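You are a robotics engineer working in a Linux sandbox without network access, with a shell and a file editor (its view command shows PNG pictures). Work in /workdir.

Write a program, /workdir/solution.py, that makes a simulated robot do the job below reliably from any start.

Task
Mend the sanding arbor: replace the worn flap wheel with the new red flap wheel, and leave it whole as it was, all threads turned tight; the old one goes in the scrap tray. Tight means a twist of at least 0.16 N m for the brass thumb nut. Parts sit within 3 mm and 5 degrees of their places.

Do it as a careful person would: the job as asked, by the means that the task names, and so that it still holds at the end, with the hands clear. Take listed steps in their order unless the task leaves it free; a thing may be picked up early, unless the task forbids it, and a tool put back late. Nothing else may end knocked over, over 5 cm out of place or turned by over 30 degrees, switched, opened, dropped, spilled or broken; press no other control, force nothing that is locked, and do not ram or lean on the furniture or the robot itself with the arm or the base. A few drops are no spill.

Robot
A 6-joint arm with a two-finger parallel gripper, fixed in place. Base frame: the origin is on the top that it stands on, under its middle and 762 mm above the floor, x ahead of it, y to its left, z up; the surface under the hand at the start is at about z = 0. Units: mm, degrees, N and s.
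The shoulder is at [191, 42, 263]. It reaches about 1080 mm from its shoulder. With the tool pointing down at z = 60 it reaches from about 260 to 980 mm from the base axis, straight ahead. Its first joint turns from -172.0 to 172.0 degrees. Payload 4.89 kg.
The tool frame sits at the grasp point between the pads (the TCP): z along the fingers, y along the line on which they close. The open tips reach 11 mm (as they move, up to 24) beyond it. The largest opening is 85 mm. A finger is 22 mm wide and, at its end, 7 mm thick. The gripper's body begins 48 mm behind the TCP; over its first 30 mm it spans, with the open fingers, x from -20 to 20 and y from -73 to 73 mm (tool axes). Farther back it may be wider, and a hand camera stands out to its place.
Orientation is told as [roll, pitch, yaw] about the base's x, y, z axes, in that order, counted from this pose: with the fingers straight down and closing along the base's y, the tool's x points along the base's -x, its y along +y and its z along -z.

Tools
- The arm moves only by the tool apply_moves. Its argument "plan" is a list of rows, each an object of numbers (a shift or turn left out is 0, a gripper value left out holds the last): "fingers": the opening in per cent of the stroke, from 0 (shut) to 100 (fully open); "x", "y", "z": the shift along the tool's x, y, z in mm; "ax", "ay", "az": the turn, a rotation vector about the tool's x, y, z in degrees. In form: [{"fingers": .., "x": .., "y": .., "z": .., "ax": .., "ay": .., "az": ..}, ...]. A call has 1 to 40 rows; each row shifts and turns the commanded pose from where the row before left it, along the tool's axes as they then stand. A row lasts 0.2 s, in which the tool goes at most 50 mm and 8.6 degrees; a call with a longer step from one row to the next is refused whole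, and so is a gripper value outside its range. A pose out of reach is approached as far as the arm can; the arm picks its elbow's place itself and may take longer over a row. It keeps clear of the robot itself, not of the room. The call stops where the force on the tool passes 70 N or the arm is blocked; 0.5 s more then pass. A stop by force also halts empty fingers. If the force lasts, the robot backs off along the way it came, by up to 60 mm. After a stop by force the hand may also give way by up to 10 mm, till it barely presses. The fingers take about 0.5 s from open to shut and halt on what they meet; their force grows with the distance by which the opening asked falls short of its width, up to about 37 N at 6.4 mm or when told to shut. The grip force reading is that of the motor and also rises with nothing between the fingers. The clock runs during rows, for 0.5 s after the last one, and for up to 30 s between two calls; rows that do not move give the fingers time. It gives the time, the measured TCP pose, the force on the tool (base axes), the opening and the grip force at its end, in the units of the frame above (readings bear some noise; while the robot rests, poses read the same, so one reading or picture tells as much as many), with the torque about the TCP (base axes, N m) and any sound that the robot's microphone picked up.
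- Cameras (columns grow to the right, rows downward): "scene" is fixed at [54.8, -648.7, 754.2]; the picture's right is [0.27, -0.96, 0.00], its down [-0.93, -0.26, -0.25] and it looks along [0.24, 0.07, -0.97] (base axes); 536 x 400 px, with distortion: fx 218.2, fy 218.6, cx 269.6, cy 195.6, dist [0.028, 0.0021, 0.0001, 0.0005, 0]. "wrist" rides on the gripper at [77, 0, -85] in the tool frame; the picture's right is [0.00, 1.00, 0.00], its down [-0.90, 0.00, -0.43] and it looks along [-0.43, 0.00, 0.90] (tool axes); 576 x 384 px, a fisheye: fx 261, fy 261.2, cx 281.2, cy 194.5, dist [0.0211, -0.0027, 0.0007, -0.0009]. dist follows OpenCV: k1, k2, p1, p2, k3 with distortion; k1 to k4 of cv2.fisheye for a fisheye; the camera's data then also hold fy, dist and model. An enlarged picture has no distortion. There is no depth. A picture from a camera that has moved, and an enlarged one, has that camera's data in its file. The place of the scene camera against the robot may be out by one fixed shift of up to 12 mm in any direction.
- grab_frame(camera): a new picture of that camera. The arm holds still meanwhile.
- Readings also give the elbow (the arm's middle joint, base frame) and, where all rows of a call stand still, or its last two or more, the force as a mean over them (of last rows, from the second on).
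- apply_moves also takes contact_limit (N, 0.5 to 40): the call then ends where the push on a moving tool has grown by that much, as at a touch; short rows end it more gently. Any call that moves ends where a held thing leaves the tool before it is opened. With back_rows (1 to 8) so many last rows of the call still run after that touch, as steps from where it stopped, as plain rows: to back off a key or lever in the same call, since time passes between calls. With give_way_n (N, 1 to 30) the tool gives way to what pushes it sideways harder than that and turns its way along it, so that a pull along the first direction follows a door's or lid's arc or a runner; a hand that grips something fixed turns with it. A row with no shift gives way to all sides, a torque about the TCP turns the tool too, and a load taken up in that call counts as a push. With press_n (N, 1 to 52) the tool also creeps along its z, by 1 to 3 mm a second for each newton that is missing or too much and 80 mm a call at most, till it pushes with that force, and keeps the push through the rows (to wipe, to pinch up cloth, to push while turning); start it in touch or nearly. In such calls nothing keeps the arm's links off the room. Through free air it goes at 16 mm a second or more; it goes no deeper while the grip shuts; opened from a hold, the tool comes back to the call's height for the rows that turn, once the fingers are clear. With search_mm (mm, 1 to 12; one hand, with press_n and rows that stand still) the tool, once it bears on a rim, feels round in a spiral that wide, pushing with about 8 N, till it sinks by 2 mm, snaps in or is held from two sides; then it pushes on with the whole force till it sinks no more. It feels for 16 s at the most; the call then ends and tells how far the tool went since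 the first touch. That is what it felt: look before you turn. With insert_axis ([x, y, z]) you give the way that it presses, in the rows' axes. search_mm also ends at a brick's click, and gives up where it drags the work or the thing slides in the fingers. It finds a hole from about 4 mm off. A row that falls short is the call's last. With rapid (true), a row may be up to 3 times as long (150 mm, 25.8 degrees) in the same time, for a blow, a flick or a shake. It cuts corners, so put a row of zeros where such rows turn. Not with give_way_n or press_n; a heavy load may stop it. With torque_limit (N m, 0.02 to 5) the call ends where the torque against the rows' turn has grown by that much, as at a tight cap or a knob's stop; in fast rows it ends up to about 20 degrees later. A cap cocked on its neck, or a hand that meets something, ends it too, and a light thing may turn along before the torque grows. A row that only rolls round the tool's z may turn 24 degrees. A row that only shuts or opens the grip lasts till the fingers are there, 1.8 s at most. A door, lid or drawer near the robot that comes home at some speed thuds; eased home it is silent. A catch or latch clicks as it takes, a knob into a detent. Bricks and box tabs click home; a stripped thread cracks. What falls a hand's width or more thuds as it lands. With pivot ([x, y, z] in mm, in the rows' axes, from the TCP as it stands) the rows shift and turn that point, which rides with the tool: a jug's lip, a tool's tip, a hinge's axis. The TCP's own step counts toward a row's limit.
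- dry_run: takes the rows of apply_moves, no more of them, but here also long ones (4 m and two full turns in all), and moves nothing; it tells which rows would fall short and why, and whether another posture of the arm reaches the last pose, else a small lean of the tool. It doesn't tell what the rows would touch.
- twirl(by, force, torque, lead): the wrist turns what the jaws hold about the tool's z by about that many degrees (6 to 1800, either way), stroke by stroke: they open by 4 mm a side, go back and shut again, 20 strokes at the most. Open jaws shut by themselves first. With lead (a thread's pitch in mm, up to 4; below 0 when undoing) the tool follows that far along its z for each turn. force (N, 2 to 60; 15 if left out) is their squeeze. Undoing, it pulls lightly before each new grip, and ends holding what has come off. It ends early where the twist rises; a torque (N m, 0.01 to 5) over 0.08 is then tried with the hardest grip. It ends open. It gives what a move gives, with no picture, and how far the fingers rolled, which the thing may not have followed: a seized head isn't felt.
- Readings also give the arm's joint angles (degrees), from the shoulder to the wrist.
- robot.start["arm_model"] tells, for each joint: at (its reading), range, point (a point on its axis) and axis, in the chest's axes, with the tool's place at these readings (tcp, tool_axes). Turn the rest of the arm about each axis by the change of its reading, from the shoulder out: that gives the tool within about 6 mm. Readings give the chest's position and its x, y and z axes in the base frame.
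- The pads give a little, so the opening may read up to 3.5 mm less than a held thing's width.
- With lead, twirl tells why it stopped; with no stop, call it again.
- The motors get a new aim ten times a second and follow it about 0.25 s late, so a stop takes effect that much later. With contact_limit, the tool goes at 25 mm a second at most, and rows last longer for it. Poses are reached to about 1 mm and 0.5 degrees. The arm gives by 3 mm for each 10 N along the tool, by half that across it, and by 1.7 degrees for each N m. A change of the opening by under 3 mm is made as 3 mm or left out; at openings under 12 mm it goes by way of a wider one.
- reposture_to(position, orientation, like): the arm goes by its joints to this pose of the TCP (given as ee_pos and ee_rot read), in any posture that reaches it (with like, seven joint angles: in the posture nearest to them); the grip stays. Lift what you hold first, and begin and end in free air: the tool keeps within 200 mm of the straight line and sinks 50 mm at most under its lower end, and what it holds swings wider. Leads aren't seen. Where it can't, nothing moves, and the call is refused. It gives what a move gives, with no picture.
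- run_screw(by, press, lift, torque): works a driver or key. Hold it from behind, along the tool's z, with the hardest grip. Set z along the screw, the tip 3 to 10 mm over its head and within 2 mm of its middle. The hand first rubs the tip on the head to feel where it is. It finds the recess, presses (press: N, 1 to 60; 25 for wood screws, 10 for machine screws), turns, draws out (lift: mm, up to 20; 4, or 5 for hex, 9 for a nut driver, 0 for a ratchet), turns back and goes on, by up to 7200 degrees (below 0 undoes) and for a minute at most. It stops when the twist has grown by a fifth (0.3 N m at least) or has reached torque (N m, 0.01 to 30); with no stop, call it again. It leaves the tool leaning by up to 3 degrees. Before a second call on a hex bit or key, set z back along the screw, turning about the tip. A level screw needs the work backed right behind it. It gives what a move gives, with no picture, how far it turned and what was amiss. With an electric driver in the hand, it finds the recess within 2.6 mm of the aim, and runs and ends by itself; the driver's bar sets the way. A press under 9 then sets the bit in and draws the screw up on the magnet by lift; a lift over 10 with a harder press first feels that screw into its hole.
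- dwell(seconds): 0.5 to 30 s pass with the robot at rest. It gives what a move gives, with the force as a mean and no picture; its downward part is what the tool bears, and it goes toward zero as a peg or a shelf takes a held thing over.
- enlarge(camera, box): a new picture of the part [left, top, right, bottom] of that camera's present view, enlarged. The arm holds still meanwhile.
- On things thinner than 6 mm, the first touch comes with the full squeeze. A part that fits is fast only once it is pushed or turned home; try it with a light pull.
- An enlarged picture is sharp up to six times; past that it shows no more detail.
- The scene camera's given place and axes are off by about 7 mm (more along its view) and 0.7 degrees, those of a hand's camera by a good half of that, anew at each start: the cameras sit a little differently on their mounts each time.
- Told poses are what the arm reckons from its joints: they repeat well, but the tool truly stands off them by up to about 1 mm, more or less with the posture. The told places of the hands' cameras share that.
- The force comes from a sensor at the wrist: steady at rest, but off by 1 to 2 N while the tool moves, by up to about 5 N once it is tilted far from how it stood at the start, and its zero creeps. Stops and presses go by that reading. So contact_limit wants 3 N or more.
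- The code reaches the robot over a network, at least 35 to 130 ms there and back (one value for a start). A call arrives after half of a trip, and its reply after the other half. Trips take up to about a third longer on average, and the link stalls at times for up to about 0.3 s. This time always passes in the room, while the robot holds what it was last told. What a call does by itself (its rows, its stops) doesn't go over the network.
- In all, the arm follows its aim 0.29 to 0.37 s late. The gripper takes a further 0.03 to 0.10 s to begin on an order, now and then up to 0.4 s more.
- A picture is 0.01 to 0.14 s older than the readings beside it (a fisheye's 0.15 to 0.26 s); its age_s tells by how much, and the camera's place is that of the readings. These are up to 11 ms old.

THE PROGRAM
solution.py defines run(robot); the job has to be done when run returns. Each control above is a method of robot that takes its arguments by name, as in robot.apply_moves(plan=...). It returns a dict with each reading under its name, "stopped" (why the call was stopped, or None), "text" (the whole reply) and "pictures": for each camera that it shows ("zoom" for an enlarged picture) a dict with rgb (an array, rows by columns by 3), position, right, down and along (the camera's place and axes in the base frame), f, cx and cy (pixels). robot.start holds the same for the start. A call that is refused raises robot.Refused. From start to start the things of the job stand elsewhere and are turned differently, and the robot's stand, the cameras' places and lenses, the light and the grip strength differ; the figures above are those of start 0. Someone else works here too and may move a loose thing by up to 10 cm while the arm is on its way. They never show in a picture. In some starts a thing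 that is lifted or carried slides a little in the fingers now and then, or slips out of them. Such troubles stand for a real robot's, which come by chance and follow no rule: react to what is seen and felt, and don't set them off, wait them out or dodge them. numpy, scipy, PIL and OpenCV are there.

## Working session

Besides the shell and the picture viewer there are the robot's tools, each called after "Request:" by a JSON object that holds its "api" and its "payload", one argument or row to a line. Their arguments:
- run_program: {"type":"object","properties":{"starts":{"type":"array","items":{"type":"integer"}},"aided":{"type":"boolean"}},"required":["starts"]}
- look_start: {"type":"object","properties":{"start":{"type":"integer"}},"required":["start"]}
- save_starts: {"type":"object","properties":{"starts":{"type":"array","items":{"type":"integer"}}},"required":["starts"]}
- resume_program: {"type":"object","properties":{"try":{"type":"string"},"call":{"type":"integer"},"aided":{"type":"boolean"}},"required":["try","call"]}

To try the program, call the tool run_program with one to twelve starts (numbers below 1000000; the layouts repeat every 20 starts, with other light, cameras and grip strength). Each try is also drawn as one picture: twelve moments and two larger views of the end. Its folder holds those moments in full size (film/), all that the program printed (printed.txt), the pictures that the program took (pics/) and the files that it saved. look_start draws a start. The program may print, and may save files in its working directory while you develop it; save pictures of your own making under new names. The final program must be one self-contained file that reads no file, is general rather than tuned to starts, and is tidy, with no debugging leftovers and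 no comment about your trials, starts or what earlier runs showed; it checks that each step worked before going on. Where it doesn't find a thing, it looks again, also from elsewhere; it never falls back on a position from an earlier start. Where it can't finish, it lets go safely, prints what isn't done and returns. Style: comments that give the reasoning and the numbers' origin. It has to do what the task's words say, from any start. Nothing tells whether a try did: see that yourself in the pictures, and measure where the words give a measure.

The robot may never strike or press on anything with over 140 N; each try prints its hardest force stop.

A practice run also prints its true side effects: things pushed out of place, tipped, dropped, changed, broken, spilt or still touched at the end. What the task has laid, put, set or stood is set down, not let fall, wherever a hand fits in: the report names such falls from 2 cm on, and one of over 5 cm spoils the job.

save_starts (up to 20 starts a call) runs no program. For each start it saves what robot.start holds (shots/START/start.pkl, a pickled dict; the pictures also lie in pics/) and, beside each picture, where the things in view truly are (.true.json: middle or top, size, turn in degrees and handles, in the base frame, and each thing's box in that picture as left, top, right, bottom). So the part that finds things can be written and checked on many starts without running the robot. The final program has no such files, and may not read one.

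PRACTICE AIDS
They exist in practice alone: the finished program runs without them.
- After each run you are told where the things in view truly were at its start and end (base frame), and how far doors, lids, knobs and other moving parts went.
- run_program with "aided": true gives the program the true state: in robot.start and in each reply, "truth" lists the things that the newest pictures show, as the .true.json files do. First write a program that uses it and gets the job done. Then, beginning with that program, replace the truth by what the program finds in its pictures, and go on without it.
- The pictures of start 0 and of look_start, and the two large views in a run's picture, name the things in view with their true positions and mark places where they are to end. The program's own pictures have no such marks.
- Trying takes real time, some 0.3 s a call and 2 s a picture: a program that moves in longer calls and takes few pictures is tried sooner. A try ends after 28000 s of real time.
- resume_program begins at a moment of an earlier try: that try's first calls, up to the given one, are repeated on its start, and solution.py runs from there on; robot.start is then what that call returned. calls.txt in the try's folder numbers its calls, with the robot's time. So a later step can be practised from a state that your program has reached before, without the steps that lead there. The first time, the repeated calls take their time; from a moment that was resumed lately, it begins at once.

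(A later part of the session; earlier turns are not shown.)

```bash
cd /workdir && sed -n 369,420p runs/028_start101/log.txt | cut -c1-210; echo; sed -n 428,485p runs/028_start104/log.txt | cut -c1-210
```

```text
527 902.0 apply _toss<deliver [191.6 -608.3 175.0] [-0.2 0.1 -36.8] F [-0.1 0.1 -1.1] Mz 0.0 w 20.4     
TOSS edge clamping flange
528 904.7 apply _toss<deliver [191.2 -608.9 174.7] [0.3 0.2 -36.8] F [0.0 0.7 -0.9] Mz 0.0 w 0.0     
PRINT the part slipped out of the fingers; looking again
529 906.2 apply open<release [191.2 -608.9 174.7] [0.3 0.2 -36.8] F [-0.0 0.7 -0.8] Mz 0.0 w 11.9     
531 908.4 apply close_look<inspect [239.7 -521.1 189.8] [-0.4 0.1 -0.4] F [0.1 0.4 -0.7] Mz -0.03 w 85.3     
534 910.5 apply close_look<inspect [239.1 -695.5 189.6] [0.0 -0.1 0.1] F [0.0 -0.2 -0.4] Mz -0.01 w 85.3     
    FIT inspect<locate clamping flange [532, 535] mid [195.0 -620.0 69.8] axis [0.0 -0.0] t180.0 score 0.35 TRUE [175 -530 19] y45 t180 3.1s
537 919.6 apply close_look<inspect [219.0 -619.9 190.0] [0.0 -0.1 179.9] F [0.2 0.1 -0.8] Mz -0.02 w 85.3     
540 925.5 apply close_look<inspect [160.5 -620.5 189.6] [0.3 -0.2 0.0] F [0.1 0.4 -0.6] Mz -0.02 w 85.3     
    FIT inspect<locate clamping flange [532, 535, 538, 541] mid [195.1 -620.1 69.7] axis [0.0 -0.0] t180.0 score 0.35 TRUE [175 -530 19] y45 t180 5.6s
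543 933.1 apply look_round<pick [254.5 -619.8 190.0] [-0.2 0.0 0.0] F [0.4 0.4 -0.3] Mz -0.01 w 85.3     
    GRIP clamping flange yaw -0 pitch -40 open 54 room 2.0
547 937.4 apply reach_for<pick [184.5 -620.2 171.1] [-0.1 -39.8 0.2] F [0.1 -0.6 0.7] Mz -0.03 w 54.4     
548 938.8 apply lower_hand<reach_for [184.9 -619.2 161.9] [-0.1 -39.8 0.2] F [0.2 -0.7 0.4] Mz -0.01 w 54.4 contact_limit=6    
    FIT confirm<recheck clamping flange [549] mid [188.0 -606.5 110.5] axis [0.0 -0.0] t180.0 score 0.13 TRUE [175 -530 19] y45 t180 0.2s
PRINT the clamping flange is no longer where it was; looking again
550 940.6 apply open<release [184.8 -619.2 161.9] [-0.1 -39.8 0.2] F [0.3 -0.7 0.5] Mz 0.01 w 66.3     
551 941.9 apply withdraw<release [184.6 -619.7 175.1] [-0.1 -39.8 0.2] F [0.2 -0.5 0.3] Mz -0.02 w 66.3     
552 944.0 apply withdraw<release [184.7 -620.2 174.6] [0.0 -0.4 0.1] F [-0.5 0.4 -0.7] Mz -0.01 w 66.3     
554 945.9 apply close_look<inspect [247.8 -546.4 190.0] [0.2 0.0 0.1] F [0.0 0.8 -0.9] Mz -0.01 w 85.3     
557 948.0 apply close_look<inspect [246.9 -693.3 190.8] [-0.1 0.3 -0.3] F [0.1 0.1 -0.8] Mz -0.01 w 85.3     
    FIT inspect<locate clamping flange [555, 558] mid [195.4 -619.8 69.7] axis [0.0 -0.0] t180.0 score 0.34 TRUE [175 -530 19] y45 t180 3.4s
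560 957.3 apply close_look<inspect [220.0 -619.7 190.5] [0.1 0.0 -179.9] F [0.1 -0.2 -0.9] Mz -0.01 w 85.3     
563 963.2 apply close_look<inspect [160.5 -619.5 190.2] [0.2 -0.3 0.1] F [0.2 0.1 -0.6] Mz 0.03 w 85.3     
    FIT inspect<locate clamping flange [555, 558, 561, 564] mid [195.3 -619.9 69.5] axis [0.0 -0.0] t180.0 score 0.35 TRUE [175 -530 19] y45 t180 4.7s
566 969.9 apply look_round<pick [255.1 -620.3 190.1] [-0.2 -0.1 0.0] F [0.3 0.4 -0.7] Mz -0.01 w 85.3     
    GRIP clamping flange yaw -0 pitch -40 open 54 room 1.8
570 974.0 apply reach_for<pick [184.5 -620.2 171.9] [0.2 -39.9 0.1] F [0.2 -0.5 0.5] Mz -0.03 w 54.4     
571 975.5 apply lower_hand<reach_for [185.0 -619.0 161.4] [0.1 -39.9 -0.4] F [0.1 -0.6 0.6] Mz 0.0 w 54.4 contact_limit=6    
    FIT confirm<recheck clamping flange [572] mid [188.6 -606.6 110.5] axis [-0.0 0.0] t180.0 score 0.11 TRUE [175 -530 19] y45 t180 0.2s
573 977.1 apply reach_for<pick [185.6 -620.5 161.3] [-0.1 -40.3 0.3] F [0.1 -0.4 0.5] Mz -0.03 w 54.4     
574 978.4 apply reach_for<pick [184.6 -620.1 161.3] [0.1 -39.9 -0.4] F [0.3 -0.4 0.7] Mz -0.04 w 54.4     
575 980.8 apply lower_hand<reach_for [184.9 -619.6 130.6] [-0.4 -39.7 0.4] F [-0.0 -0.7 0.6] Mz -0.02 w 54.4 contact_limit=6    
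    FIT confirm<recheck clamping flange [576] mid [191.0 -620.5 110.5] axis [0.0 0.0] t180.0 score 0.11 TRUE [175 -530 19] y45 t180 0.2s
577 982.8 apply shut<pick [184.9 -619.8 130.8] [-0.4 -39.7 0.4] F [-0.1 -1.1 0.9] Mz 0.02 w 8.2     
PRINT the fingers closed to 8.2 mm, not on the clamping flange alone; looking again
578 984.3 apply open<release [184.8 -619.8 130.7] [-0.4 -39.7 0.4] F [-0.0 -0.8 0.7] Mz 0.01 w 20.4     
579 985.6 apply withdraw<release [184.6 -620.2 174.8] [-0.2 -39.8 0.2] F [0.5 -0.1 0.8] Mz -0.01 w 20.4     
580 987.7 apply withdraw<release [184.7 -619.8 175.0] [0.1 -0.1 0.2] F [-0.4 0.3 -0.8] Mz 0.02 w 20.4     
582 989.5 apply close_look<inspect [248.2 -546.3 189.8] [-0.1 -0.1 0.2] F [0.1 0.6 -0.9] Mz 0.0 w 85.3     
585 991.6 apply close_look<inspect [246.8 -693.0 189.4] [-0.1 -0.1 -0.3] F [-0.0 -0.2 -0.9] Mz 0.01 w 85.3     
    FIT inspect<locate clamping flange [583, 586] mid [195.1 -619.9 70.4] axis [0.0 0.0] t180.0 score 0.37 TRUE [175 -530 19] y45 t180 2.7s
588 1000.5 apply close_look<inspect [219.1 -620.1 190.1] [0.0 -0.1 -179.9] F [-0.1 0.2 -0.9] Mz 0.01 w 85.3     
591 1006.4 apply close_look<inspect [160.7 -619.7 190.3] [-0.2 0.1 -0.1] F [0.2 0.2 -0.9] Mz -0.01 w 85.3     
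    FIT inspect<locate clamping flange [583, 586, 589, 592] mid [195.1 -619.9 69.8] axis [0.0 -0.0] t180.0 score 0.36 TRUE [175 -530 19] y45 t180 4.6s
594 1012.9 apply look_round<pick [255.2 -619.6 189.9] [0.4 0.0 -0.2] F [0.1 0.4 -0.9] Mz 0.0 w 85.3     
    GRIP clamping flange yaw -30 pitch -40 open 54 room 1.9
598 1017.4 apply reach_for<pick [185.8 -614.9 170.9] [-0.2 -40.2 -29.6] F [0.0 -1.6 1.1] Mz 0.08 w 54.1     
599 1018.9 apply lower_hand<reach_for [186.7 -615.2 162.0] [-0.3 -40.2 -29.6] F [0.3 -1.4 1.0] Mz 0.04 w 54.1 contact_limit=6    
    FIT confirm<recheck clamping flange [600] mid [190.9 -633.0 110.5] axis [0.0 -0.0] t180.0 score 0.13 TRUE [175 -530 19] y45 t180 0.2s
601 1020.5 apply reach_for<pick [185.7 -614.8 162.0] [0.3 -39.7 -30.4] F [0.0 -1.5 1.1] Mz 0.04 w 54.1     

645 1086.6 apply _toss<deliver [207.8 -660.4 174.6] [-0.1 -0.1 21.9] F [0.1 -1.0 -0.3] Mz 0.02 w 22.0     
TOSS fling clamping flange
646 1089.3 apply _toss<deliver [167.1 -729.9 174.4] [0.1 -0.3 22.0] F [-0.1 -0.6 -0.0] Mz 0.02 w 0.0     
PRINT the part slipped out of the fingers; looking again
647 1090.8 apply open<release [167.1 -729.9 174.4] [0.1 -0.3 22.0] F [0.0 -0.5 -0.0] Mz 0.01 w 12.0     
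649 1092.7 apply close_look<inspect [207.0 -843.3 190.5] [0.0 0.1 0.6] F [0.1 -0.7 0.5] Mz 0.01 w 85.2     
652 1098.7 apply close_look<inspect [217.1 -731.1 190.1] [0.0 -0.3 -179.2] F [-0.1 -0.8 -0.1] Mz 0.01 w 85.2     
    FIT inspect<locate clamping flange [650, 653] mid [164.6 -704.0 42.3] axis [56.2 -11.3] t90.0 score 0.02 TRUE [293 -639 49] y89 t0 2.7s
655 1107.5 apply survey<surveys [200.6 -661.4 330.1] [-0.1 -0.4 0.1] F [0.3 -0.6 -0.4] Mz 0.01 w 85.2     
658 1110.3 apply close_look<inspect [338.2 -659.0 189.7] [0.1 0.1 0.6] F [0.3 -0.9 0.2] Mz 0.02 w 85.2     
661 1112.8 apply close_look<inspect [325.9 -851.4 190.2] [0.2 0.1 0.6] F [0.2 -0.4 0.9] Mz 0.01 w 85.2     
    FIT inspect<locate clamping flange [659, 662] mid [427.0 -756.2 28.6] axis [-0.0 -0.0] t0.0 score 0.10 TRUE [293 -639 49] y89 t0 2.7s
664 1121.6 apply close_look<inspect [340.0 -757.5 190.1] [0.5 -0.2 -179.6] F [0.1 -1.1 0.1] Mz 0.0 w 85.2     
667 1127.6 apply close_look<inspect [340.2 -757.2 189.6] [0.1 0.0 0.5] F [-0.0 -0.6 0.1] Mz 0.01 w 85.2     
    FIT inspect<locate clamping flange [659, 662, 665, 668] mid [433.9 -755.8 37.9] axis [-0.0 -0.0] t0.0 score 0.06 TRUE [293 -639 49] y89 t0 4.9s
670 1135.3 apply close_look<inspect [286.1 -853.0 190.4] [0.1 0.0 0.4] F [0.1 -0.6 0.3] Mz 0.01 w 85.2     
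673 1142.0 apply close_look<inspect [274.4 -866.9 190.1] [0.0 0.2 -179.4] F [0.4 -0.3 -0.1] Mz 0.01 w 85.2     
    FIT inspect<locate clamping flange [671, 674] mid [250.4 -941.3 28.5] axis [-3.1 -48.4] t122.1 score 0.12 TRUE [293 -639 49] y89 t0 2.8s
676 1150.9 apply close_look<inspect [245.4 -596.7 190.0] [-0.3 0.1 0.6] F [0.1 -0.8 -0.1] Mz 0.02 w 85.2     
679 1153.1 apply close_look<inspect [247.0 -743.0 189.7] [0.2 0.0 0.6] F [0.2 -0.9 -0.1] Mz 0.02 w 85.2     
    FIT inspect<locate clamping flange [677, 680] mid [195.4 -670.5 69.0] axis [0.0 -0.0] t180.0 score 0.34 TRUE [293 -639 49] y89 t0 2.8s
682 1162.0 apply close_look<inspect [220.9 -671.2 189.5] [0.2 0.3 -179.6] F [0.2 -0.8 -0.0] Mz 0.01 w 85.2     
685 1168.0 apply close_look<inspect [159.6 -670.7 189.3] [0.1 0.3 0.5] F [0.5 -0.6 0.0] Mz 0.01 w 85.2     
    FIT inspect<locate clamping flange [677, 680, 683, 686] mid [195.3 -670.6 68.8] axis [0.0 -0.0] t180.0 score 0.35 TRUE [293 -639 49] y89 t0 4.9s
688 1175.0 apply look_round<pick [255.5 -669.5 190.2] [0.1 -0.2 0.5] F [0.3 -0.9 -0.2] Mz 0.02 w 85.2     
    GRIP clamping flange yaw 1 pitch -40 open 54 room 1.8
692 1179.3 apply reach_for<pick [184.2 -671.5 171.4] [0.4 -39.9 0.5] F [2.8 3.1 1.6] Mz -0.23 w 54.0     
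693 1180.8 apply lower_hand<reach_for [185.8 -669.8 162.2] [-0.3 -39.8 0.4] F [2.9 3.1 1.6] Mz -0.22 w 54.0 contact_limit=6    
    FIT confirm<recheck clamping flange [694] mid [181.1 -684.8 110.5] axis [-0.0 0.0] t180.0 score 0.11 TRUE [293 -639 49] y89 t0 0.2s
PRINT the clamping flange is no longer where it was; looking again
695 1182.7 apply open<release [185.7 -669.8 162.0] [-0.4 -40.3 0.5] F [3.0 3.3 1.7] Mz -0.26 w 66.0     
696 1184.1 apply withdraw<release [185.6 -670.9 175.1] [-0.4 -40.3 0.5] F [2.9 3.5 1.2] Mz -0.28 w 66.0     
697 1186.4 apply withdraw<release [185.5 -670.7 175.3] [0.0 0.2 0.2] F [-0.2 -0.5 -0.1] Mz 0.0 w 66.0     
699 1188.3 apply close_look<inspect [246.9 -595.6 189.7] [-0.1 0.1 0.7] F [0.2 -0.3 -0.1] Mz 0.01 w 85.2     
702 1190.5 apply close_look<inspect [248.6 -743.1 189.0] [0.2 -0.3 0.2] F [0.3 -0.8 0.0] Mz 0.01 w 85.2     
    FIT inspect<locate clamping flange [700, 703] mid [195.3 -670.6 68.9] axis [0.0 -0.0] t180.0 score 0.34 TRUE [293 -639 49] y89 t0 2.7s
705 1199.3 apply close_look<inspect [220.5 -671.0 191.0] [0.2 -0.3 -179.1] F [0.3 -0.7 -0.2] Mz 0.02 w 85.2     
708 1205.3 apply close_look<inspect [159.5 -670.2 189.9] [0.4 -0.1 0.3] F [0.5 -0.3 -0.3] Mz 0.01 w 85.2     
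    FIT inspect<locate clamping flange [700, 703, 706, 709] mid [195.3 -670.5 68.7] axis [0.0 -0.0] t180.0 score 0.35 TRUE [293 -639 49] y89 t0 4.9s
711 1212.3 apply look_round<pick [255.6 -669.8 190.1] [-0.1 0.1 0.7] F [0.3 -0.6 0.1] Mz 0.02 w 85.2     
    GRIP clamping flange yaw 1 pitch -40 open 54 room 1.8
715 1216.6 apply reach_for<pick [184.3 -670.0 171.5] [-0.4 -40.0 0.7] F [3.1 3.2 1.5] Mz -0.24 w 54.0     
716 1218.1 apply lower_hand<reach_for [185.3 -671.0 161.2] [0.3 -40.0 0.2] F [2.9 3.2 1.7] Mz -0.21 w 54.0 contact_limit=6    
    FIT confirm<recheck clamping flange [717] mid [207.9 -683.2 110.5] axis [0.0 -0.0] t180.0 score 0.21 TRUE [293 -639 49] y89 t0 0.2s
718 1219.8 apply reach_for<pick [185.3 -671.0 161.2] [0.3 -40.0 0.2] F [2.9 3.2 1.7] Mz -0.19 w 54.0     
719 1222.2 apply lower_hand<reach_for [184.8 -670.1 130.2] [-0.4 -40.0 1.2] F [2.8 3.2 1.6] Mz -0.22 w 54.0 contact_limit=6    
    FIT confirm<recheck clamping flange [720] mid [196.9 -675.7 110.5] axis [-0.0 0.0] t180.0 score 0.15 TRUE [293 -639 49] y89 t0 0.2s
721 1224.2 apply shut<pick [184.7 -669.9 130.4] [-0.3 -40.0 1.2] F [2.6 4.0 1.8] Mz -0.2 w 8.0     
PRINT the fingers closed to 8.0 mm, not on the clamping flange alone; looking again
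722 1225.8 apply open<release [184.8 -669.9 130.4] [-0.3 -40.0 1.2] F [2.9 3.4 1.6] Mz -0.27 w 19.6     
723 1227.2 apply withdraw<release [184.8 -670.1 174.9] [-0.3 -39.9 1.2] F [3.0 3.5 1.2] Mz -0.25 w 19.6     
724 1229.3 apply withdraw<release [185.0 -670.0 175.4] [0.0 -0.2 0.7] F [-0.3 -0.3 -0.3] Mz 0.02 w 19.6     
726 1231.2 apply close_look<inspect [246.7 -596.5 189.5] [0.0 -0.2 0.7] F [0.2 -0.3 -0.3] Mz 0.01 w 85.2     
729 1233.4 apply close_look<inspect [248.3 -742.4 190.0] [-0.2 0.0 0.1] F [0.4 -0.8 -0.0] Mz 0.0 w 85.2     
    FIT inspect<locate clamping flange [727, 730] mid [195.3 -670.3 69.3] axis [0.0 -0.0] t180.0 score 0.35 TRUE [293 -639 49] y89 t0 2.9s
732 1242.4 apply close_look<inspect [220.3 -671.5 190.1] [-0.3 -0.1 -179.4] F [0.7 -0.8 -0.2] Mz 0.01 w 85.2     
735 1248.4 apply close_look<inspect [159.5 -669.9 190.2] [0.0 0.0 0.6] F [0.8 -0.5 -0.2] Mz 0.01 w 85.2     
    FIT inspect<locate clamping flange [727, 730, 733, 736] mid [195.2 -670.3 69.0] axis [0.0 -0.0] t180.0 score 0.36 TRUE [293 -639 49] y89 t0 5.1s
```

```bash
cd /workdir && sed -n 81,175p runs/028_start114/log.txt | cut -c1-210
```

```text
127 341.3 apply _toss<deliver [72.6 -446.5 130.1] [0.1 0.0 -55.4] F [0.4 0.3 -0.5] Mz 0.02 w 21.6     
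TOSS blue clamping flange
128 344.0 apply _toss<deliver [72.6 -446.4 130.1] [0.1 0.1 -55.4] F [0.5 0.5 0.2] Mz 0.01 w 0.0     
PRINT the part slipped out of the fingers; looking again
129 345.4 apply open<release [72.6 -446.4 130.1] [0.1 0.1 -55.4] F [0.5 0.5 0.2] Mz 0.02 w 12.0     
130 346.7 apply withdraw<release [72.8 -446.4 174.7] [0.1 0.1 -55.5] F [0.6 0.8 0.1] Mz -0.01 w 12.0     
132 349.3 apply close_look<inspect [110.4 -331.0 189.7] [-0.1 -0.2 0.0] F [0.5 0.7 -0.1] Mz 0.0 w 85.2     
135 351.7 apply close_look<inspect [111.6 -561.0 190.0] [-0.2 0.0 0.0] F [0.8 -0.1 0.0] Mz 0.01 w 85.2     
    FIT inspect<locate clamping flange [133, 136] mid [97.4 -412.6 18.7] axis [0.0 0.0] t180.0 score 0.58 TRUE [97 -412 19] y81 t180 0.4s
138 354.1 apply look_round<pick [156.9 -412.3 190.8] [0.0 0.4 0.0] F [0.6 0.9 -0.2] Mz 0.01 w 85.2     
    GRIP clamping flange yaw -160 pitch -40 open 54 room 12.0
142 362.1 apply reach_for<pick [107.3 -408.9 170.1] [-0.2 -39.7 -159.5] F [-1.3 1.1 2.5] Mz 0.17 w 54.0     
143 367.1 apply lower_hand<reach_for [106.9 -408.9 70.3] [0.3 -39.9 -160.4] F [-1.2 1.0 2.3] Mz 0.18 w 54.0 contact_limit=6    
    FIT confirm<recheck clamping flange [144] mid [98.7 -412.2 18.5] axis [-0.0 0.0] t180.0 score 0.73 TRUE [97 -412 19] y81 t180 0.2s
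145 368.6 apply reach_for<pick [107.7 -409.0 70.1] [0.0 -40.4 -160.2] F [-1.1 1.2 2.3] Mz 0.19 w 54.0     
146 369.9 apply reach_for<pick [109.0 -408.1 70.3] [-0.2 -39.8 -159.6] F [-1.2 1.1 2.2] Mz 0.17 w 54.0     
147 371.2 apply reach_for<pick [108.0 -409.3 70.0] [-0.2 -39.8 -159.6] F [-1.1 1.1 2.1] Mz 0.18 w 54.0     
148 373.5 apply lower_hand<reach_for [108.1 -408.7 38.3] [0.4 -40.0 -160.5] F [-1.2 1.2 2.5] Mz 0.21 w 54.0 contact_limit=6    
    FIT confirm<recheck clamping flange [149] mid [99.6 -411.6 18.2] axis [-0.1 -0.0] t179.9 score 0.68 TRUE [97 -412 19] y81 t180 0.2s
150 375.3 apply shut<pick [108.1 -408.7 38.4] [0.4 -40.1 -160.5] F [-1.2 1.1 2.9] Mz 0.2 w 35.6     
151 376.5 apply pick<attempt [108.4 -408.6 53.3] [0.4 -40.0 -160.5] F [-1.4 1.4 1.6] Mz 0.16 w 35.6     
    FIT measure_in_hand<pick clamping flange [152] mid [99.0 -412.4 33.5] axis [0.0 -0.5] t179.5 score 0.71 TRUE [97 -412 34] y81 t179 0.2s
153 378.9 apply withdraw<choose [108.5 -408.3 174.9] [0.4 -40.0 -160.5] F [-1.5 1.6 1.9] Mz 0.19 w 35.6     
154 381.2 apply withdraw<choose [108.6 -409.0 175.7] [0.1 0.0 -160.2] F [0.8 0.8 -0.4] Mz -0.01 w 35.6     
157 386.3 apply set_down<park [217.5 -730.8 81.7] [-0.4 46.0 -120.3] F [1.6 -0.6 -0.5] Mz 0.17 w 34.4     
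158 388.7 apply set_down<park [218.7 -730.8 48.9] [-0.4 46.0 -120.3] F [1.7 -0.5 0.0] Mz 0.18 w 34.4 contact_limit=5    
159 390.6 apply set_down<park [218.2 -731.7 43.5] [0.3 46.2 -119.9] F [1.3 -0.4 0.6] Mz 0.15 w 34.4 contact_limit=4   stopped in row 7: the force on the tool changed by as much as was asked 
160 392.1 apply open<release [218.2 -731.7 43.5] [0.3 46.2 -119.9] F [1.6 -0.4 0.5] Mz 0.16 w 46.4     
161 393.8 apply withdraw<release [214.1 -715.1 174.7] [0.3 46.0 -119.9] F [1.9 -0.2 0.8] Mz 0.21 w 46.4     
162 396.0 apply withdraw<release [214.2 -715.5 175.0] [0.2 0.1 -120.2] F [0.1 0.2 0.1] Mz 0.0 w 46.4     
164 400.4 apply close_look<inspect [240.2 -606.6 189.1] [-0.2 0.1 -0.2] F [0.5 0.3 0.1] Mz 0.01 w 85.2     
167 402.6 apply close_look<inspect [240.9 -822.9 189.6] [0.1 0.3 0.3] F [0.7 0.1 0.5] Mz 0.0 w 85.2     
    FIT inspect<locate clamping flange [165, 168] mid [239.7 -699.1 18.6] axis [0.0 0.0] t180.0 score 0.64 TRUE [240 -698 19] y123 t180 0.4s
170 404.8 apply look_round<pick [241.2 -698.9 189.9] [0.0 -0.3 -0.2] F [0.5 0.9 -0.3] Mz 0.0 w 85.2     
    GRIP clamping flange yaw -60 pitch -40 open 54 room 12.0
174 410.1 apply reach_for<pick [234.5 -690.5 170.9] [0.0 -40.1 -60.0] F [0.7 1.0 -0.7] Mz -0.11 w 54.4     
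175 415.2 apply lower_hand<reach_for [234.6 -689.7 70.7] [0.0 -40.1 -60.0] F [0.9 0.9 -0.7] Mz -0.11 w 54.4 contact_limit=6    
    FIT confirm<recheck clamping flange [176] mid [238.9 -697.5 18.4] axis [-0.0 0.0] t180.0 score 0.71 TRUE [240 -698 19] y123 t180 0.2s
177 416.9 apply reach_for<pick [233.9 -688.8 70.2] [-0.1 -39.5 -59.9] F [0.8 1.0 -0.6] Mz -0.12 w 54.4     
178 419.2 apply lower_hand<reach_for [233.4 -688.4 38.3] [0.0 -40.2 -60.0] F [0.6 1.2 -0.4] Mz -0.11 w 54.4 contact_limit=6    
    FIT confirm<recheck clamping flange [179] mid [238.8 -697.2 18.3] axis [-0.0 -0.0] t180.0 score 0.61 TRUE [240 -698 19] y123 t180 0.2s
180 421.0 apply shut<pick [233.4 -688.3 38.6] [0.1 -40.3 -60.0] F [0.6 1.4 -0.2] Mz -0.11 w 34.4     
181 422.2 apply pick<attempt [233.3 -688.9 52.8] [0.0 -40.3 -60.0] F [0.7 1.2 -1.3] Mz -0.11 w 34.4     
    FIT measure_in_hand<pick clamping flange [182] mid [238.9 -698.5 32.7] axis [-0.2 -0.3] t179.7 score 0.56 TRUE [240 -699 33] y122 t180 0.2s
183 424.6 apply withdraw<choose [233.2 -688.7 175.6] [0.1 -40.3 -60.0] F [0.5 1.3 -1.5] Mz -0.11 w 34.4     
184 427.0 apply withdraw<choose [233.4 -689.0 175.3] [-0.2 0.1 -59.8] F [0.1 0.7 -0.4] Mz 0.0 w 34.4     
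187 432.2 apply set_down<park [218.9 -731.2 84.5] [0.2 46.3 -120.1] F [1.6 -0.5 -0.3] Mz 0.17 w 34.4     
188 434.6 apply set_down<park [219.1 -731.2 50.9] [-0.1 45.9 -119.9] F [1.7 -0.3 0.1] Mz 0.15 w 34.4 contact_limit=5    
189 436.8 apply set_down<park [219.2 -731.5 43.4] [-0.1 45.9 -119.9] F [1.4 -0.8 1.2] Mz 0.17 w 34.4 contact_limit=4   stopped in row 8: the force on the tool changed by as much as was asked 
190 438.3 apply open<release [219.2 -731.5 43.4] [-0.1 45.9 -119.9] F [1.3 -0.4 0.9] Mz 0.17 w 46.4     
191 439.9 apply withdraw<release [214.4 -715.7 175.2] [-0.1 45.9 -119.9] F [1.6 0.0 0.9] Mz 0.17 w 46.4     
192 442.2 apply withdraw<release [215.1 -715.8 175.4] [-0.1 0.2 -120.0] F [0.1 0.1 0.1] Mz 0.0 w 46.4     
194 446.5 apply close_look<inspect [240.0 -604.9 189.5] [-0.2 -0.1 -0.1] F [0.5 0.7 0.1] Mz 0.0 w 85.2     
197 448.8 apply close_look<inspect [240.4 -823.4 189.6] [0.1 0.1 -0.2] F [0.6 0.2 0.5] Mz 0.0 w 85.2     
    FIT inspect<locate clamping flange [195, 198] mid [242.5 -692.0 18.6] axis [0.0 -0.0] t180.0 score 0.62 TRUE [243 -691 19] y71 t180 0.3s
200 450.9 apply look_round<pick [239.9 -692.5 190.2] [0.1 0.0 0.3] F [0.3 1.2 -0.0] Mz -0.01 w 85.2     
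    GRIP clamping flange yaw -60 pitch -40 open 54 room 12.0
204 456.1 apply reach_for<pick [237.4 -682.9 170.9] [0.1 -40.2 -60.4] F [0.6 1.4 -0.7] Mz -0.14 w 54.4     
205 461.2 apply lower_hand<reach_for [237.3 -682.7 70.2] [-0.4 -39.8 -59.5] F [0.7 1.0 -0.6] Mz -0.1 w 54.4 contact_limit=6    
    FIT confirm<recheck clamping flange [206] mid [242.0 -690.4 18.5] axis [0.0 -0.0] t180.0 score 0.73 TRUE [243 -691 19] y71 t180 0.1s
207 462.7 apply reach_for<pick [236.6 -681.4 70.0] [0.1 -40.2 -59.9] F [0.8 1.0 -0.5] Mz -0.13 w 54.4     
208 465.1 apply lower_hand<reach_for [236.7 -681.6 38.2] [0.1 -40.1 -60.4] F [0.7 1.2 -0.2] Mz -0.12 w 54.4 contact_limit=6    
    FIT confirm<recheck clamping flange [209] mid [241.6 -690.1 18.4] axis [0.0 -0.0] t180.0 score 0.58 TRUE [243 -691 19] y71 t180 0.1s
210 466.8 apply shut<pick [236.7 -681.6 38.3] [0.1 -40.1 -60.4] F [0.8 1.3 -0.1] Mz -0.13 w 35.6     
211 468.0 apply pick<attempt [236.7 -681.5 53.0] [0.1 -40.1 -60.4] F [0.6 1.3 -1.6] Mz -0.13 w 35.6     
    FIT measure_in_hand<pick clamping flange [212] mid [241.9 -690.8 32.7] axis [0.1 -0.0] t179.9 score 0.62 TRUE [243 -691 33] y71 t180 0.1s
213 470.3 apply withdraw<choose [237.0 -682.0 175.3] [0.1 -40.1 -60.4] F [0.8 1.4 -1.4] Mz -0.15 w 35.6     
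214 472.6 apply withdraw<choose [237.7 -682.1 175.1] [-0.1 0.4 -60.2] F [0.3 0.9 -0.6] Mz 0.01 w 35.6     
217 477.8 apply set_down<park [219.2 -731.4 84.0] [0.4 45.8 -119.5] F [1.5 -0.4 -0.6] Mz 0.12 w 35.2     
218 480.2 apply set_down<park [219.3 -731.6 49.9] [0.2 46.2 -120.2] F [2.0 -0.4 -0.1] Mz 0.22 w 35.2 contact_limit=5    
219 482.2 apply set_down<park [219.0 -731.7 44.1] [0.2 46.2 -120.2] F [1.5 0.0 1.1] Mz 0.15 w 34.4 contact_limit=4   stopped in row 7: the force on the tool changed by as much as was asked 
220 483.6 apply open<release [218.9 -731.8 44.0] [-0.5 46.0 -120.2] F [1.6 -0.1 0.8] Mz 0.17 w 46.4     
221 485.3 apply withdraw<release [213.3 -716.8 174.8] [-0.5 46.0 -120.2] F [1.8 -0.1 0.9] Mz 0.16 w 46.4     
222 487.6 apply withdraw<release [213.9 -716.3 174.7] [0.4 0.1 -119.9] F [0.3 0.2 0.1] Mz -0.01 w 46.4     
224 491.9 apply close_look<inspect [240.7 -606.1 190.4] [0.0 0.1 -0.2] F [0.4 0.6 0.1] Mz 0.0 w 85.2     
227 494.1 apply close_look<inspect [240.6 -823.1 189.3] [0.0 0.1 -0.3] F [0.7 0.3 0.6] Mz -0.01 w 85.2     
    FIT inspect<locate clamping flange [225, 228] mid [241.3 -699.8 18.6] axis [0.0 0.0] t180.0 score 0.63 TRUE [241 -699 19] y6 t180 0.3s
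230 496.3 apply look_round<pick [239.5 -699.7 190.1] [-0.1 0.1 0.3] F [0.4 1.3 -0.0] Mz 0.0 w 85.2     
    GRIP clamping flange yaw -60 pitch -40 open 54 room 12.0
234 501.5 apply reach_for<pick [236.9 -691.2 171.1] [-0.1 -40.0 -59.8] F [1.0 1.4 -0.5] Mz -0.14 w 54.4     
235 506.6 apply lower_hand<reach_for [236.3 -690.0 69.5] [-0.1 -40.0 -59.8] F [0.9 1.2 -0.5] Mz -0.11 w 54.4 contact_limit=6    
    FIT confirm<recheck clamping flange [236] mid [240.5 -698.9 18.5] axis [0.0 -0.0] t180.0 score 0.73 TRUE [241 -699 19] y6 t180 0.2s
237 508.1 apply reach_for<pick [235.2 -689.9 69.3] [-0.1 -40.0 -60.3] F [0.8 1.0 -0.6] Mz -0.11 w 54.4     
238 510.4 apply lower_hand<reach_for [235.0 -689.8 37.9] [0.5 -40.2 -60.1] F [0.8 1.1 -0.5] Mz -0.13 w 54.4 contact_limit=6    
    FIT confirm<recheck clamping flange [239] mid [240.0 -698.2 18.4] axis [0.0 -0.0] t179.9 score 0.60 TRUE [241 -699 19] y6 t180 0.2s
240 512.1 apply shut<pick [234.9 -689.8 38.0] [0.4 -40.2 -60.1] F [0.8 1.0 -0.4] Mz -0.14 w 34.4     
241 513.4 apply pick<attempt [235.0 -690.0 53.4] [0.5 -40.2 -60.1] F [0.5 1.2 -1.7] Mz -0.1 w 34.4     
    FIT measure_in_hand<pick clamping flange [242] mid [240.3 -699.1 33.8] axis [0.1 -0.1] t179.8 score 0.58 TRUE [241 -700 34] y10 t180 0.2s
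243 515.7 apply withdraw<choose [235.9 -690.8 175.1] [0.3 -39.8 -60.1] F [0.8 1.4 -1.2] Mz -0.16 w 34.4     
244 517.8 apply withdraw<choose [235.4 -690.6 175.3] [0.1 -0.1 -60.0] F [0.5 0.7 -0.6] Mz -0.02 w 34.4     
247 522.9 apply set_down<park [219.3 -730.0 83.3] [0.1 46.1 -119.8] F [1.8 -0.5 -0.4] Mz 0.19 w 34.4     
248 525.4 apply set_down<park [219.1 -731.4 49.8] [0.1 46.1 -119.8] F [1.7 -0.4 0.1] Mz 0.18 w 34.4 contact_limit=5    
249 527.5 apply set_down<park [219.3 -731.5 42.9] [0.1 46.1 -119.8] F [1.8 -0.2 1.0] Mz 0.19 w 34.4 contact_limit=4   stopped in row 8: the force on the tool changed by as much as was asked 
250 528.9 apply open<release [219.3 -731.5 42.9] [0.1 46.1 -119.8] F [1.6 -0.3 0.8] Mz 0.17 w 46.4     
251 530.6 apply withdraw<release [215.6 -715.1 175.2] [0.1 45.8 -119.9] F [1.9 -0.0 0.8] Mz 0.16 w 46.4     
```

```bash
cd /workdir && sed -n 393,480p runs/028_start112/log.txt | grep -v "close_look" | cut -c1-200
```

```text
576 973.0 apply _toss<deliver [198.1 -693.5 169.1] [-0.3 70.4 179.8] F [-3.6 -4.7 0.8] Mz 0.55 w 29.0     
TOSS flip brass thumb nut
577 975.9 apply _toss<deliver [198.1 -693.5 169.1] [-0.3 70.4 179.8] F [-3.6 -4.7 1.6] Mz 0.55 w 0.0     
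PRINT the part slipped out of the fingers; looking again
578 977.4 apply open<release [198.1 -693.5 169.1] [-0.3 70.4 179.8] F [-3.6 -4.7 1.6] Mz 0.55 w 11.9     
579 978.6 apply withdraw<release [198.0 -693.5 175.1] [-0.3 70.4 179.8] F [-3.8 -5.0 1.4] Mz 0.61 w 11.9     
580 981.6 apply withdraw<release [198.4 -693.5 175.1] [0.2 -0.1 179.9] F [-0.7 0.1 -0.9] Mz 0.01 w 11.9     
    FIT inspect<locate brass thumb nut [583, 586] mid [213.4 -661.4 34.0] axis [0.0 0.0] t0.0 score 0.31 TRUE [130 -850 27] y-121 t90 3.0s
588 995.0 apply survey<surveys [91.1 -722.5 330.3] [-0.1 0.2 0.0] F [-0.1 0.5 -0.6] Mz 0.0 w 85.0     
    FIT inspect<locate brass thumb nut [592, 595] mid [129.1 -851.1 27.5] axis [-49.2 29.3] t90.0 score 0.59 TRUE [130 -850 27] y-121 t90 1.5s
597 1010.8 apply look_round<pick [189.4 -851.6 190.4] [-0.1 -0.1 0.1] F [0.2 0.0 -0.7] Mz -0.01 w 85.0     
    GRIP brass thumb nut yaw -21 pitch 8 open 47.5 room -1.2
602 1014.7 apply nudge<pick [128.7 -850.2 174.4] [0.0 -0.2 -90.1] F [0.3 0.0 -0.7] Mz 0.02 w 0.0     
603 1020.0 apply nudge<pick [128.2 -850.9 71.0] [0.0 -0.2 -90.1] F [0.2 0.1 -0.7] Mz 0.03 w 0.0 contact_limit=5    
604 1022.1 apply nudge<pick [128.8 -852.0 64.9] [-0.2 0.5 -90.1] F [0.2 0.0 0.2] Mz 0.03 w 0.0 contact_limit=3   stopped in row 7: the force on the tool changed by as much as was asked 
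605 1025.0 apply nudge<pick [129.0 -832.6 66.6] [0.1 -0.3 -90.0] F [0.8 -0.8 4.9] Mz 0.0 w 0.0 press_n=4    
606 1026.7 apply nudge<pick [129.1 -831.7 171.9] [0.1 -0.3 -90.0] F [0.0 0.2 -0.5] Mz 0.03 w 0.0     
PRINT the brass thumb nut lay in a tight spot; looking again
607 1028.2 apply open<release [129.1 -831.7 171.8] [0.1 -0.3 -89.5] F [-0.2 -0.1 -0.8] Mz 0.03 w 11.9     
608 1029.5 apply withdraw<release [128.9 -831.5 174.9] [0.1 -0.3 -89.5] F [0.3 0.2 -0.9] Mz -0.01 w 11.9     
    FIT inspect<locate brass thumb nut [611, 614] mid [132.4 -844.6 27.7] axis [-51.4 25.4] t90.0 score 0.56 TRUE [133 -843 27] y-116 t90 1.2s
616 1046.2 apply look_round<pick [192.4 -844.3 190.6] [0.1 -0.2 -0.3] F [0.1 0.2 -0.9] Mz 0.0 w 85.0     
    GRIP brass thumb nut yaw -26 pitch -40 open 47.5 room -3.4
621 1048.1 apply nudge<pick [131.9 -836.8 175.4] [-0.4 0.1 0.3] F [0.2 0.2 -0.8] Mz 0.02 w 0.0     
622 1053.4 apply nudge<pick [133.8 -835.7 70.3] [0.3 0.2 -0.1] F [0.3 0.1 -0.7] Mz 0.01 w 0.0 contact_limit=5    
623 1055.5 apply nudge<pick [133.1 -836.7 64.0] [0.2 0.2 -0.1] F [0.7 0.2 -0.8] Mz 0.03 w 0.0 contact_limit=3   stopped in row 8: the force on the tool changed by as much as was asked 
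624 1058.4 apply nudge<pick [132.5 -816.7 55.8] [-0.2 -0.3 -0.1] F [0.4 0.1 -0.4] Mz 0.02 w 0.0 press_n=4    
PRINT the hand didn't get to its goal; looking again
625 1060.0 apply open<release [132.4 -816.7 56.2] [-0.2 -0.3 -0.1] F [0.2 0.6 0.5] Mz 0.01 w 11.9     
626 1061.7 apply withdraw<release [132.7 -816.7 174.3] [-0.2 -0.3 -0.1] F [0.4 0.7 -0.5] Mz 0.0 w 11.9     
    FIT inspect<locate brass thumb nut [629, 632] mid [135.0 -845.5 26.7] axis [-52.9 22.1] t90.0 score 0.57 TRUE [136 -844 27] y-113 t90 1.2s
634 1076.6 apply look_round<pick [194.6 -845.8 189.6] [-0.3 0.2 0.0] F [0.2 0.1 -1.0] Mz -0.01 w 85.0     
    GRIP brass thumb nut yaw -23 pitch -32 open 47.5 room -3.5
639 1078.5 apply nudge<pick [135.5 -837.7 175.5] [0.2 0.0 0.0] F [0.2 0.4 -0.8] Mz 0.0 w 0.0     
640 1083.8 apply nudge<pick [134.9 -837.6 70.9] [0.2 0.0 0.0] F [0.5 0.0 -0.1] Mz 0.02 w 0.0 contact_limit=5    
641 1085.8 apply nudge<pick [135.0 -837.7 64.1] [-0.2 0.2 0.0] F [0.3 0.1 0.2] Mz 0.01 w 0.0 contact_limit=3   stopped in row 7: the force on the tool changed by as much as was asked 
642 1088.7 apply nudge<pick [134.9 -818.3 61.0] [0.0 0.1 0.0] F [-0.3 1.2 3.4] Mz -0.01 w 0.0 press_n=4    
643 1090.4 apply nudge<pick [134.4 -817.4 172.1] [0.1 0.0 0.0] F [0.4 0.2 -0.5] Mz 0.0 w 0.0     
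PRINT the brass thumb nut lay in a tight spot; looking again
644 1091.9 apply open<release [134.4 -817.4 172.0] [0.1 0.0 0.0] F [0.3 -0.3 -1.0] Mz 0.0 w 11.9     
    FIT inspect<locate brass thumb nut [647, 650] mid [134.1 -850.8 27.6] axis [-54.8 16.6] t90.0 score 0.56 TRUE [135 -850 27] y-107 t90 1.2s
652 1106.8 apply look_round<pick [193.8 -850.9 190.6] [0.2 0.0 0.2] F [-0.1 -0.3 -0.3] Mz 0.01 w 85.0     
    GRIP brass thumb nut yaw -17 pitch 8 open 47.5 room 0.1
656 1109.5 apply reach_for<pick [134.4 -851.5 171.2] [-0.1 7.9 -16.8] F [0.4 0.4 -0.9] Mz 0.04 w 47.2     
657 1114.0 apply lower_hand<reach_for [134.7 -851.0 85.8] [-0.1 7.9 -16.8] F [0.8 0.5 -0.4] Mz 0.03 w 47.2 contact_limit=6    
    FIT confirm<recheck brass thumb nut [658] mid [134.6 -850.7 26.7] axis [-54.8 16.6] t90.0 score 0.64 TRUE [135 -850 27] y-107 t90 0.2s
659 1115.5 apply reach_for<pick [134.7 -851.0 85.8] [-0.1 7.9 -16.8] F [0.8 0.6 -0.4] Mz 0.02 w 47.2     
660 1118.3 apply lower_hand<reach_for [135.1 -850.2 42.5] [0.0 8.3 -17.1] F [0.5 0.4 -0.4] Mz 0.05 w 47.2 contact_limit=6    
    FIT confirm<recheck brass thumb nut [661] mid [134.4 -850.6 26.8] axis [-54.8 16.6] t90.0 score 0.66 TRUE [135 -850 27] y-107 t90 0.2s
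662 1124.7 apply shut<pick [134.9 -850.8 43.3] [0.0 8.2 -17.1] F [-0.1 0.5 2.1] Mz 0.05 w 32.5     
PRINT the fingers closed to 32.5 mm, not on the brass thumb nut alone; looking again
663 1126.2 apply open<release [134.2 -850.0 42.6] [0.0 8.2 -17.1] F [0.5 0.1 0.0] Mz 0.04 w 44.4     
664 1127.9 apply withdraw<release [134.3 -850.4 175.1] [0.0 8.2 -17.1] F [0.7 0.9 -0.6] Mz 0.01 w 44.4     
    FIT inspect<locate brass thumb nut [667, 670] mid [134.8 -849.7 27.1] axis [-54.8 16.9] t90.0 score 0.56 TRUE [135 -849 27] y-107 t90 1.1s
672 1143.0 apply look_round<pick [194.9 -850.2 190.1] [-0.1 -0.1 -0.2] F [0.4 -0.0 -0.7] Mz 0.01 w 85.0     
    GRIP brass thumb nut yaw -7 pitch -32 open 47.5 room 0.3
676 1146.5 apply reach_for<pick [124.6 -847.7 171.3] [-0.3 -32.0 -6.7] F [-1.1 -2.4 0.7] Mz 0.13 w 47.9     
677 1151.0 apply lower_hand<reach_for [124.2 -847.9 86.1] [0.2 -32.1 -7.4] F [-1.3 -2.5 0.5] Mz 0.18 w 47.9 contact_limit=6    
    FIT confirm<recheck brass thumb nut [678] mid [133.6 -849.3 26.6] axis [-54.8 16.9] t90.0 score 0.66 TRUE [135 -849 27] y-107 t90 0.2s
679 1152.6 apply reach_for<pick [123.6 -847.4 86.5] [0.2 -32.1 -7.4] F [-1.2 -2.7 0.5] Mz 0.2 w 47.9     
680 1153.9 apply reach_for<pick [123.1 -847.9 85.5] [-0.3 -31.9 -6.6] F [-1.2 -2.9 0.0] Mz 0.2 w 47.9     
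681 1156.8 apply lower_hand<reach_for [122.6 -847.2 40.5] [-0.3 -31.9 -7.1] F [-1.4 -2.8 0.7] Mz 0.19 w 47.9 contact_limit=6    
    FIT confirm<recheck brass thumb nut [682] mid [133.3 -848.9 26.6] axis [-54.8 16.9] t90.0 score 0.58 TRUE [135 -849 27] y-107 t90 0.2s
683 1163.1 apply shut<pick [121.9 -847.5 41.5] [0.2 -32.2 -7.4] F [-2.3 -3.2 3.1] Mz 0.16 w 31.8     
684 1164.4 apply pick<attempt [123.1 -847.6 55.2] [0.3 -32.1 -7.4] F [-1.3 -2.6 -1.6] Mz 0.15 w 31.8     
    FIT measure_in_hand<pick brass thumb nut [685] mid [135.0 -848.8 39.6] axis [-55.1 15.8] t89.7 score 0.59 TRUE [137 -848 40] y-98 t90 0.2s
686 1166.9 apply withdraw<choose [123.3 -846.6 174.9] [0.3 -32.1 -7.4] F [-1.2 -2.5 -1.0] Mz 0.2 w 31.8     
687 1169.0 apply withdraw<choose [123.5 -846.7 175.8] [-0.1 0.2 -7.5] F [-0.2 0.1 -1.9] Mz 0.01 w 31.5     
690 1177.9 apply set_down<park [129.4 -601.5 111.1] [0.4 43.0 120.3] F [-1.8 -2.7 -1.3] Mz 0.23 w 31.5     
691 1179.2 apply set_down<park [127.4 -601.6 82.8] [-1.2 43.6 118.7] F [-4.3 -6.3 9.6] Mz -0.03 w 33.2     
692 1180.4 apply set_down<park [128.0 -601.9 82.8] [-1.9 44.5 118.7] F [-1.1 -3.2 6.7] Mz 0.11 w 32.9 contact_limit=5   stopped in row 2: the force on the tool changed by as much as was asked 
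PRINT something is in the way of the brass thumb nut; looking again
693 1185.3 apply sticks<recover [131.0 -599.9 169.9] [2.4 44.7 122.2] F [-2.0 -2.6 -1.7] Mz 0.23 w 31.5 contact_limit=10    
694 1186.2 apply withdraw<survey [131.0 -599.9 169.9] [2.4 44.7 122.2] F [-2.2 -2.7 -1.6] Mz 0.24 w 31.5     
695 1188.5 apply withdraw<survey [131.2 -599.9 174.6] [0.0 0.1 120.5] F [-0.1 0.3 -2.4] Mz 0.01 w 31.5     
697 1195.7 apply survey<recover [91.2 -722.2 330.5] [0.2 -0.3 -0.2] F [0.5 0.0 -2.3] Mz 0.03 w 31.5     
```

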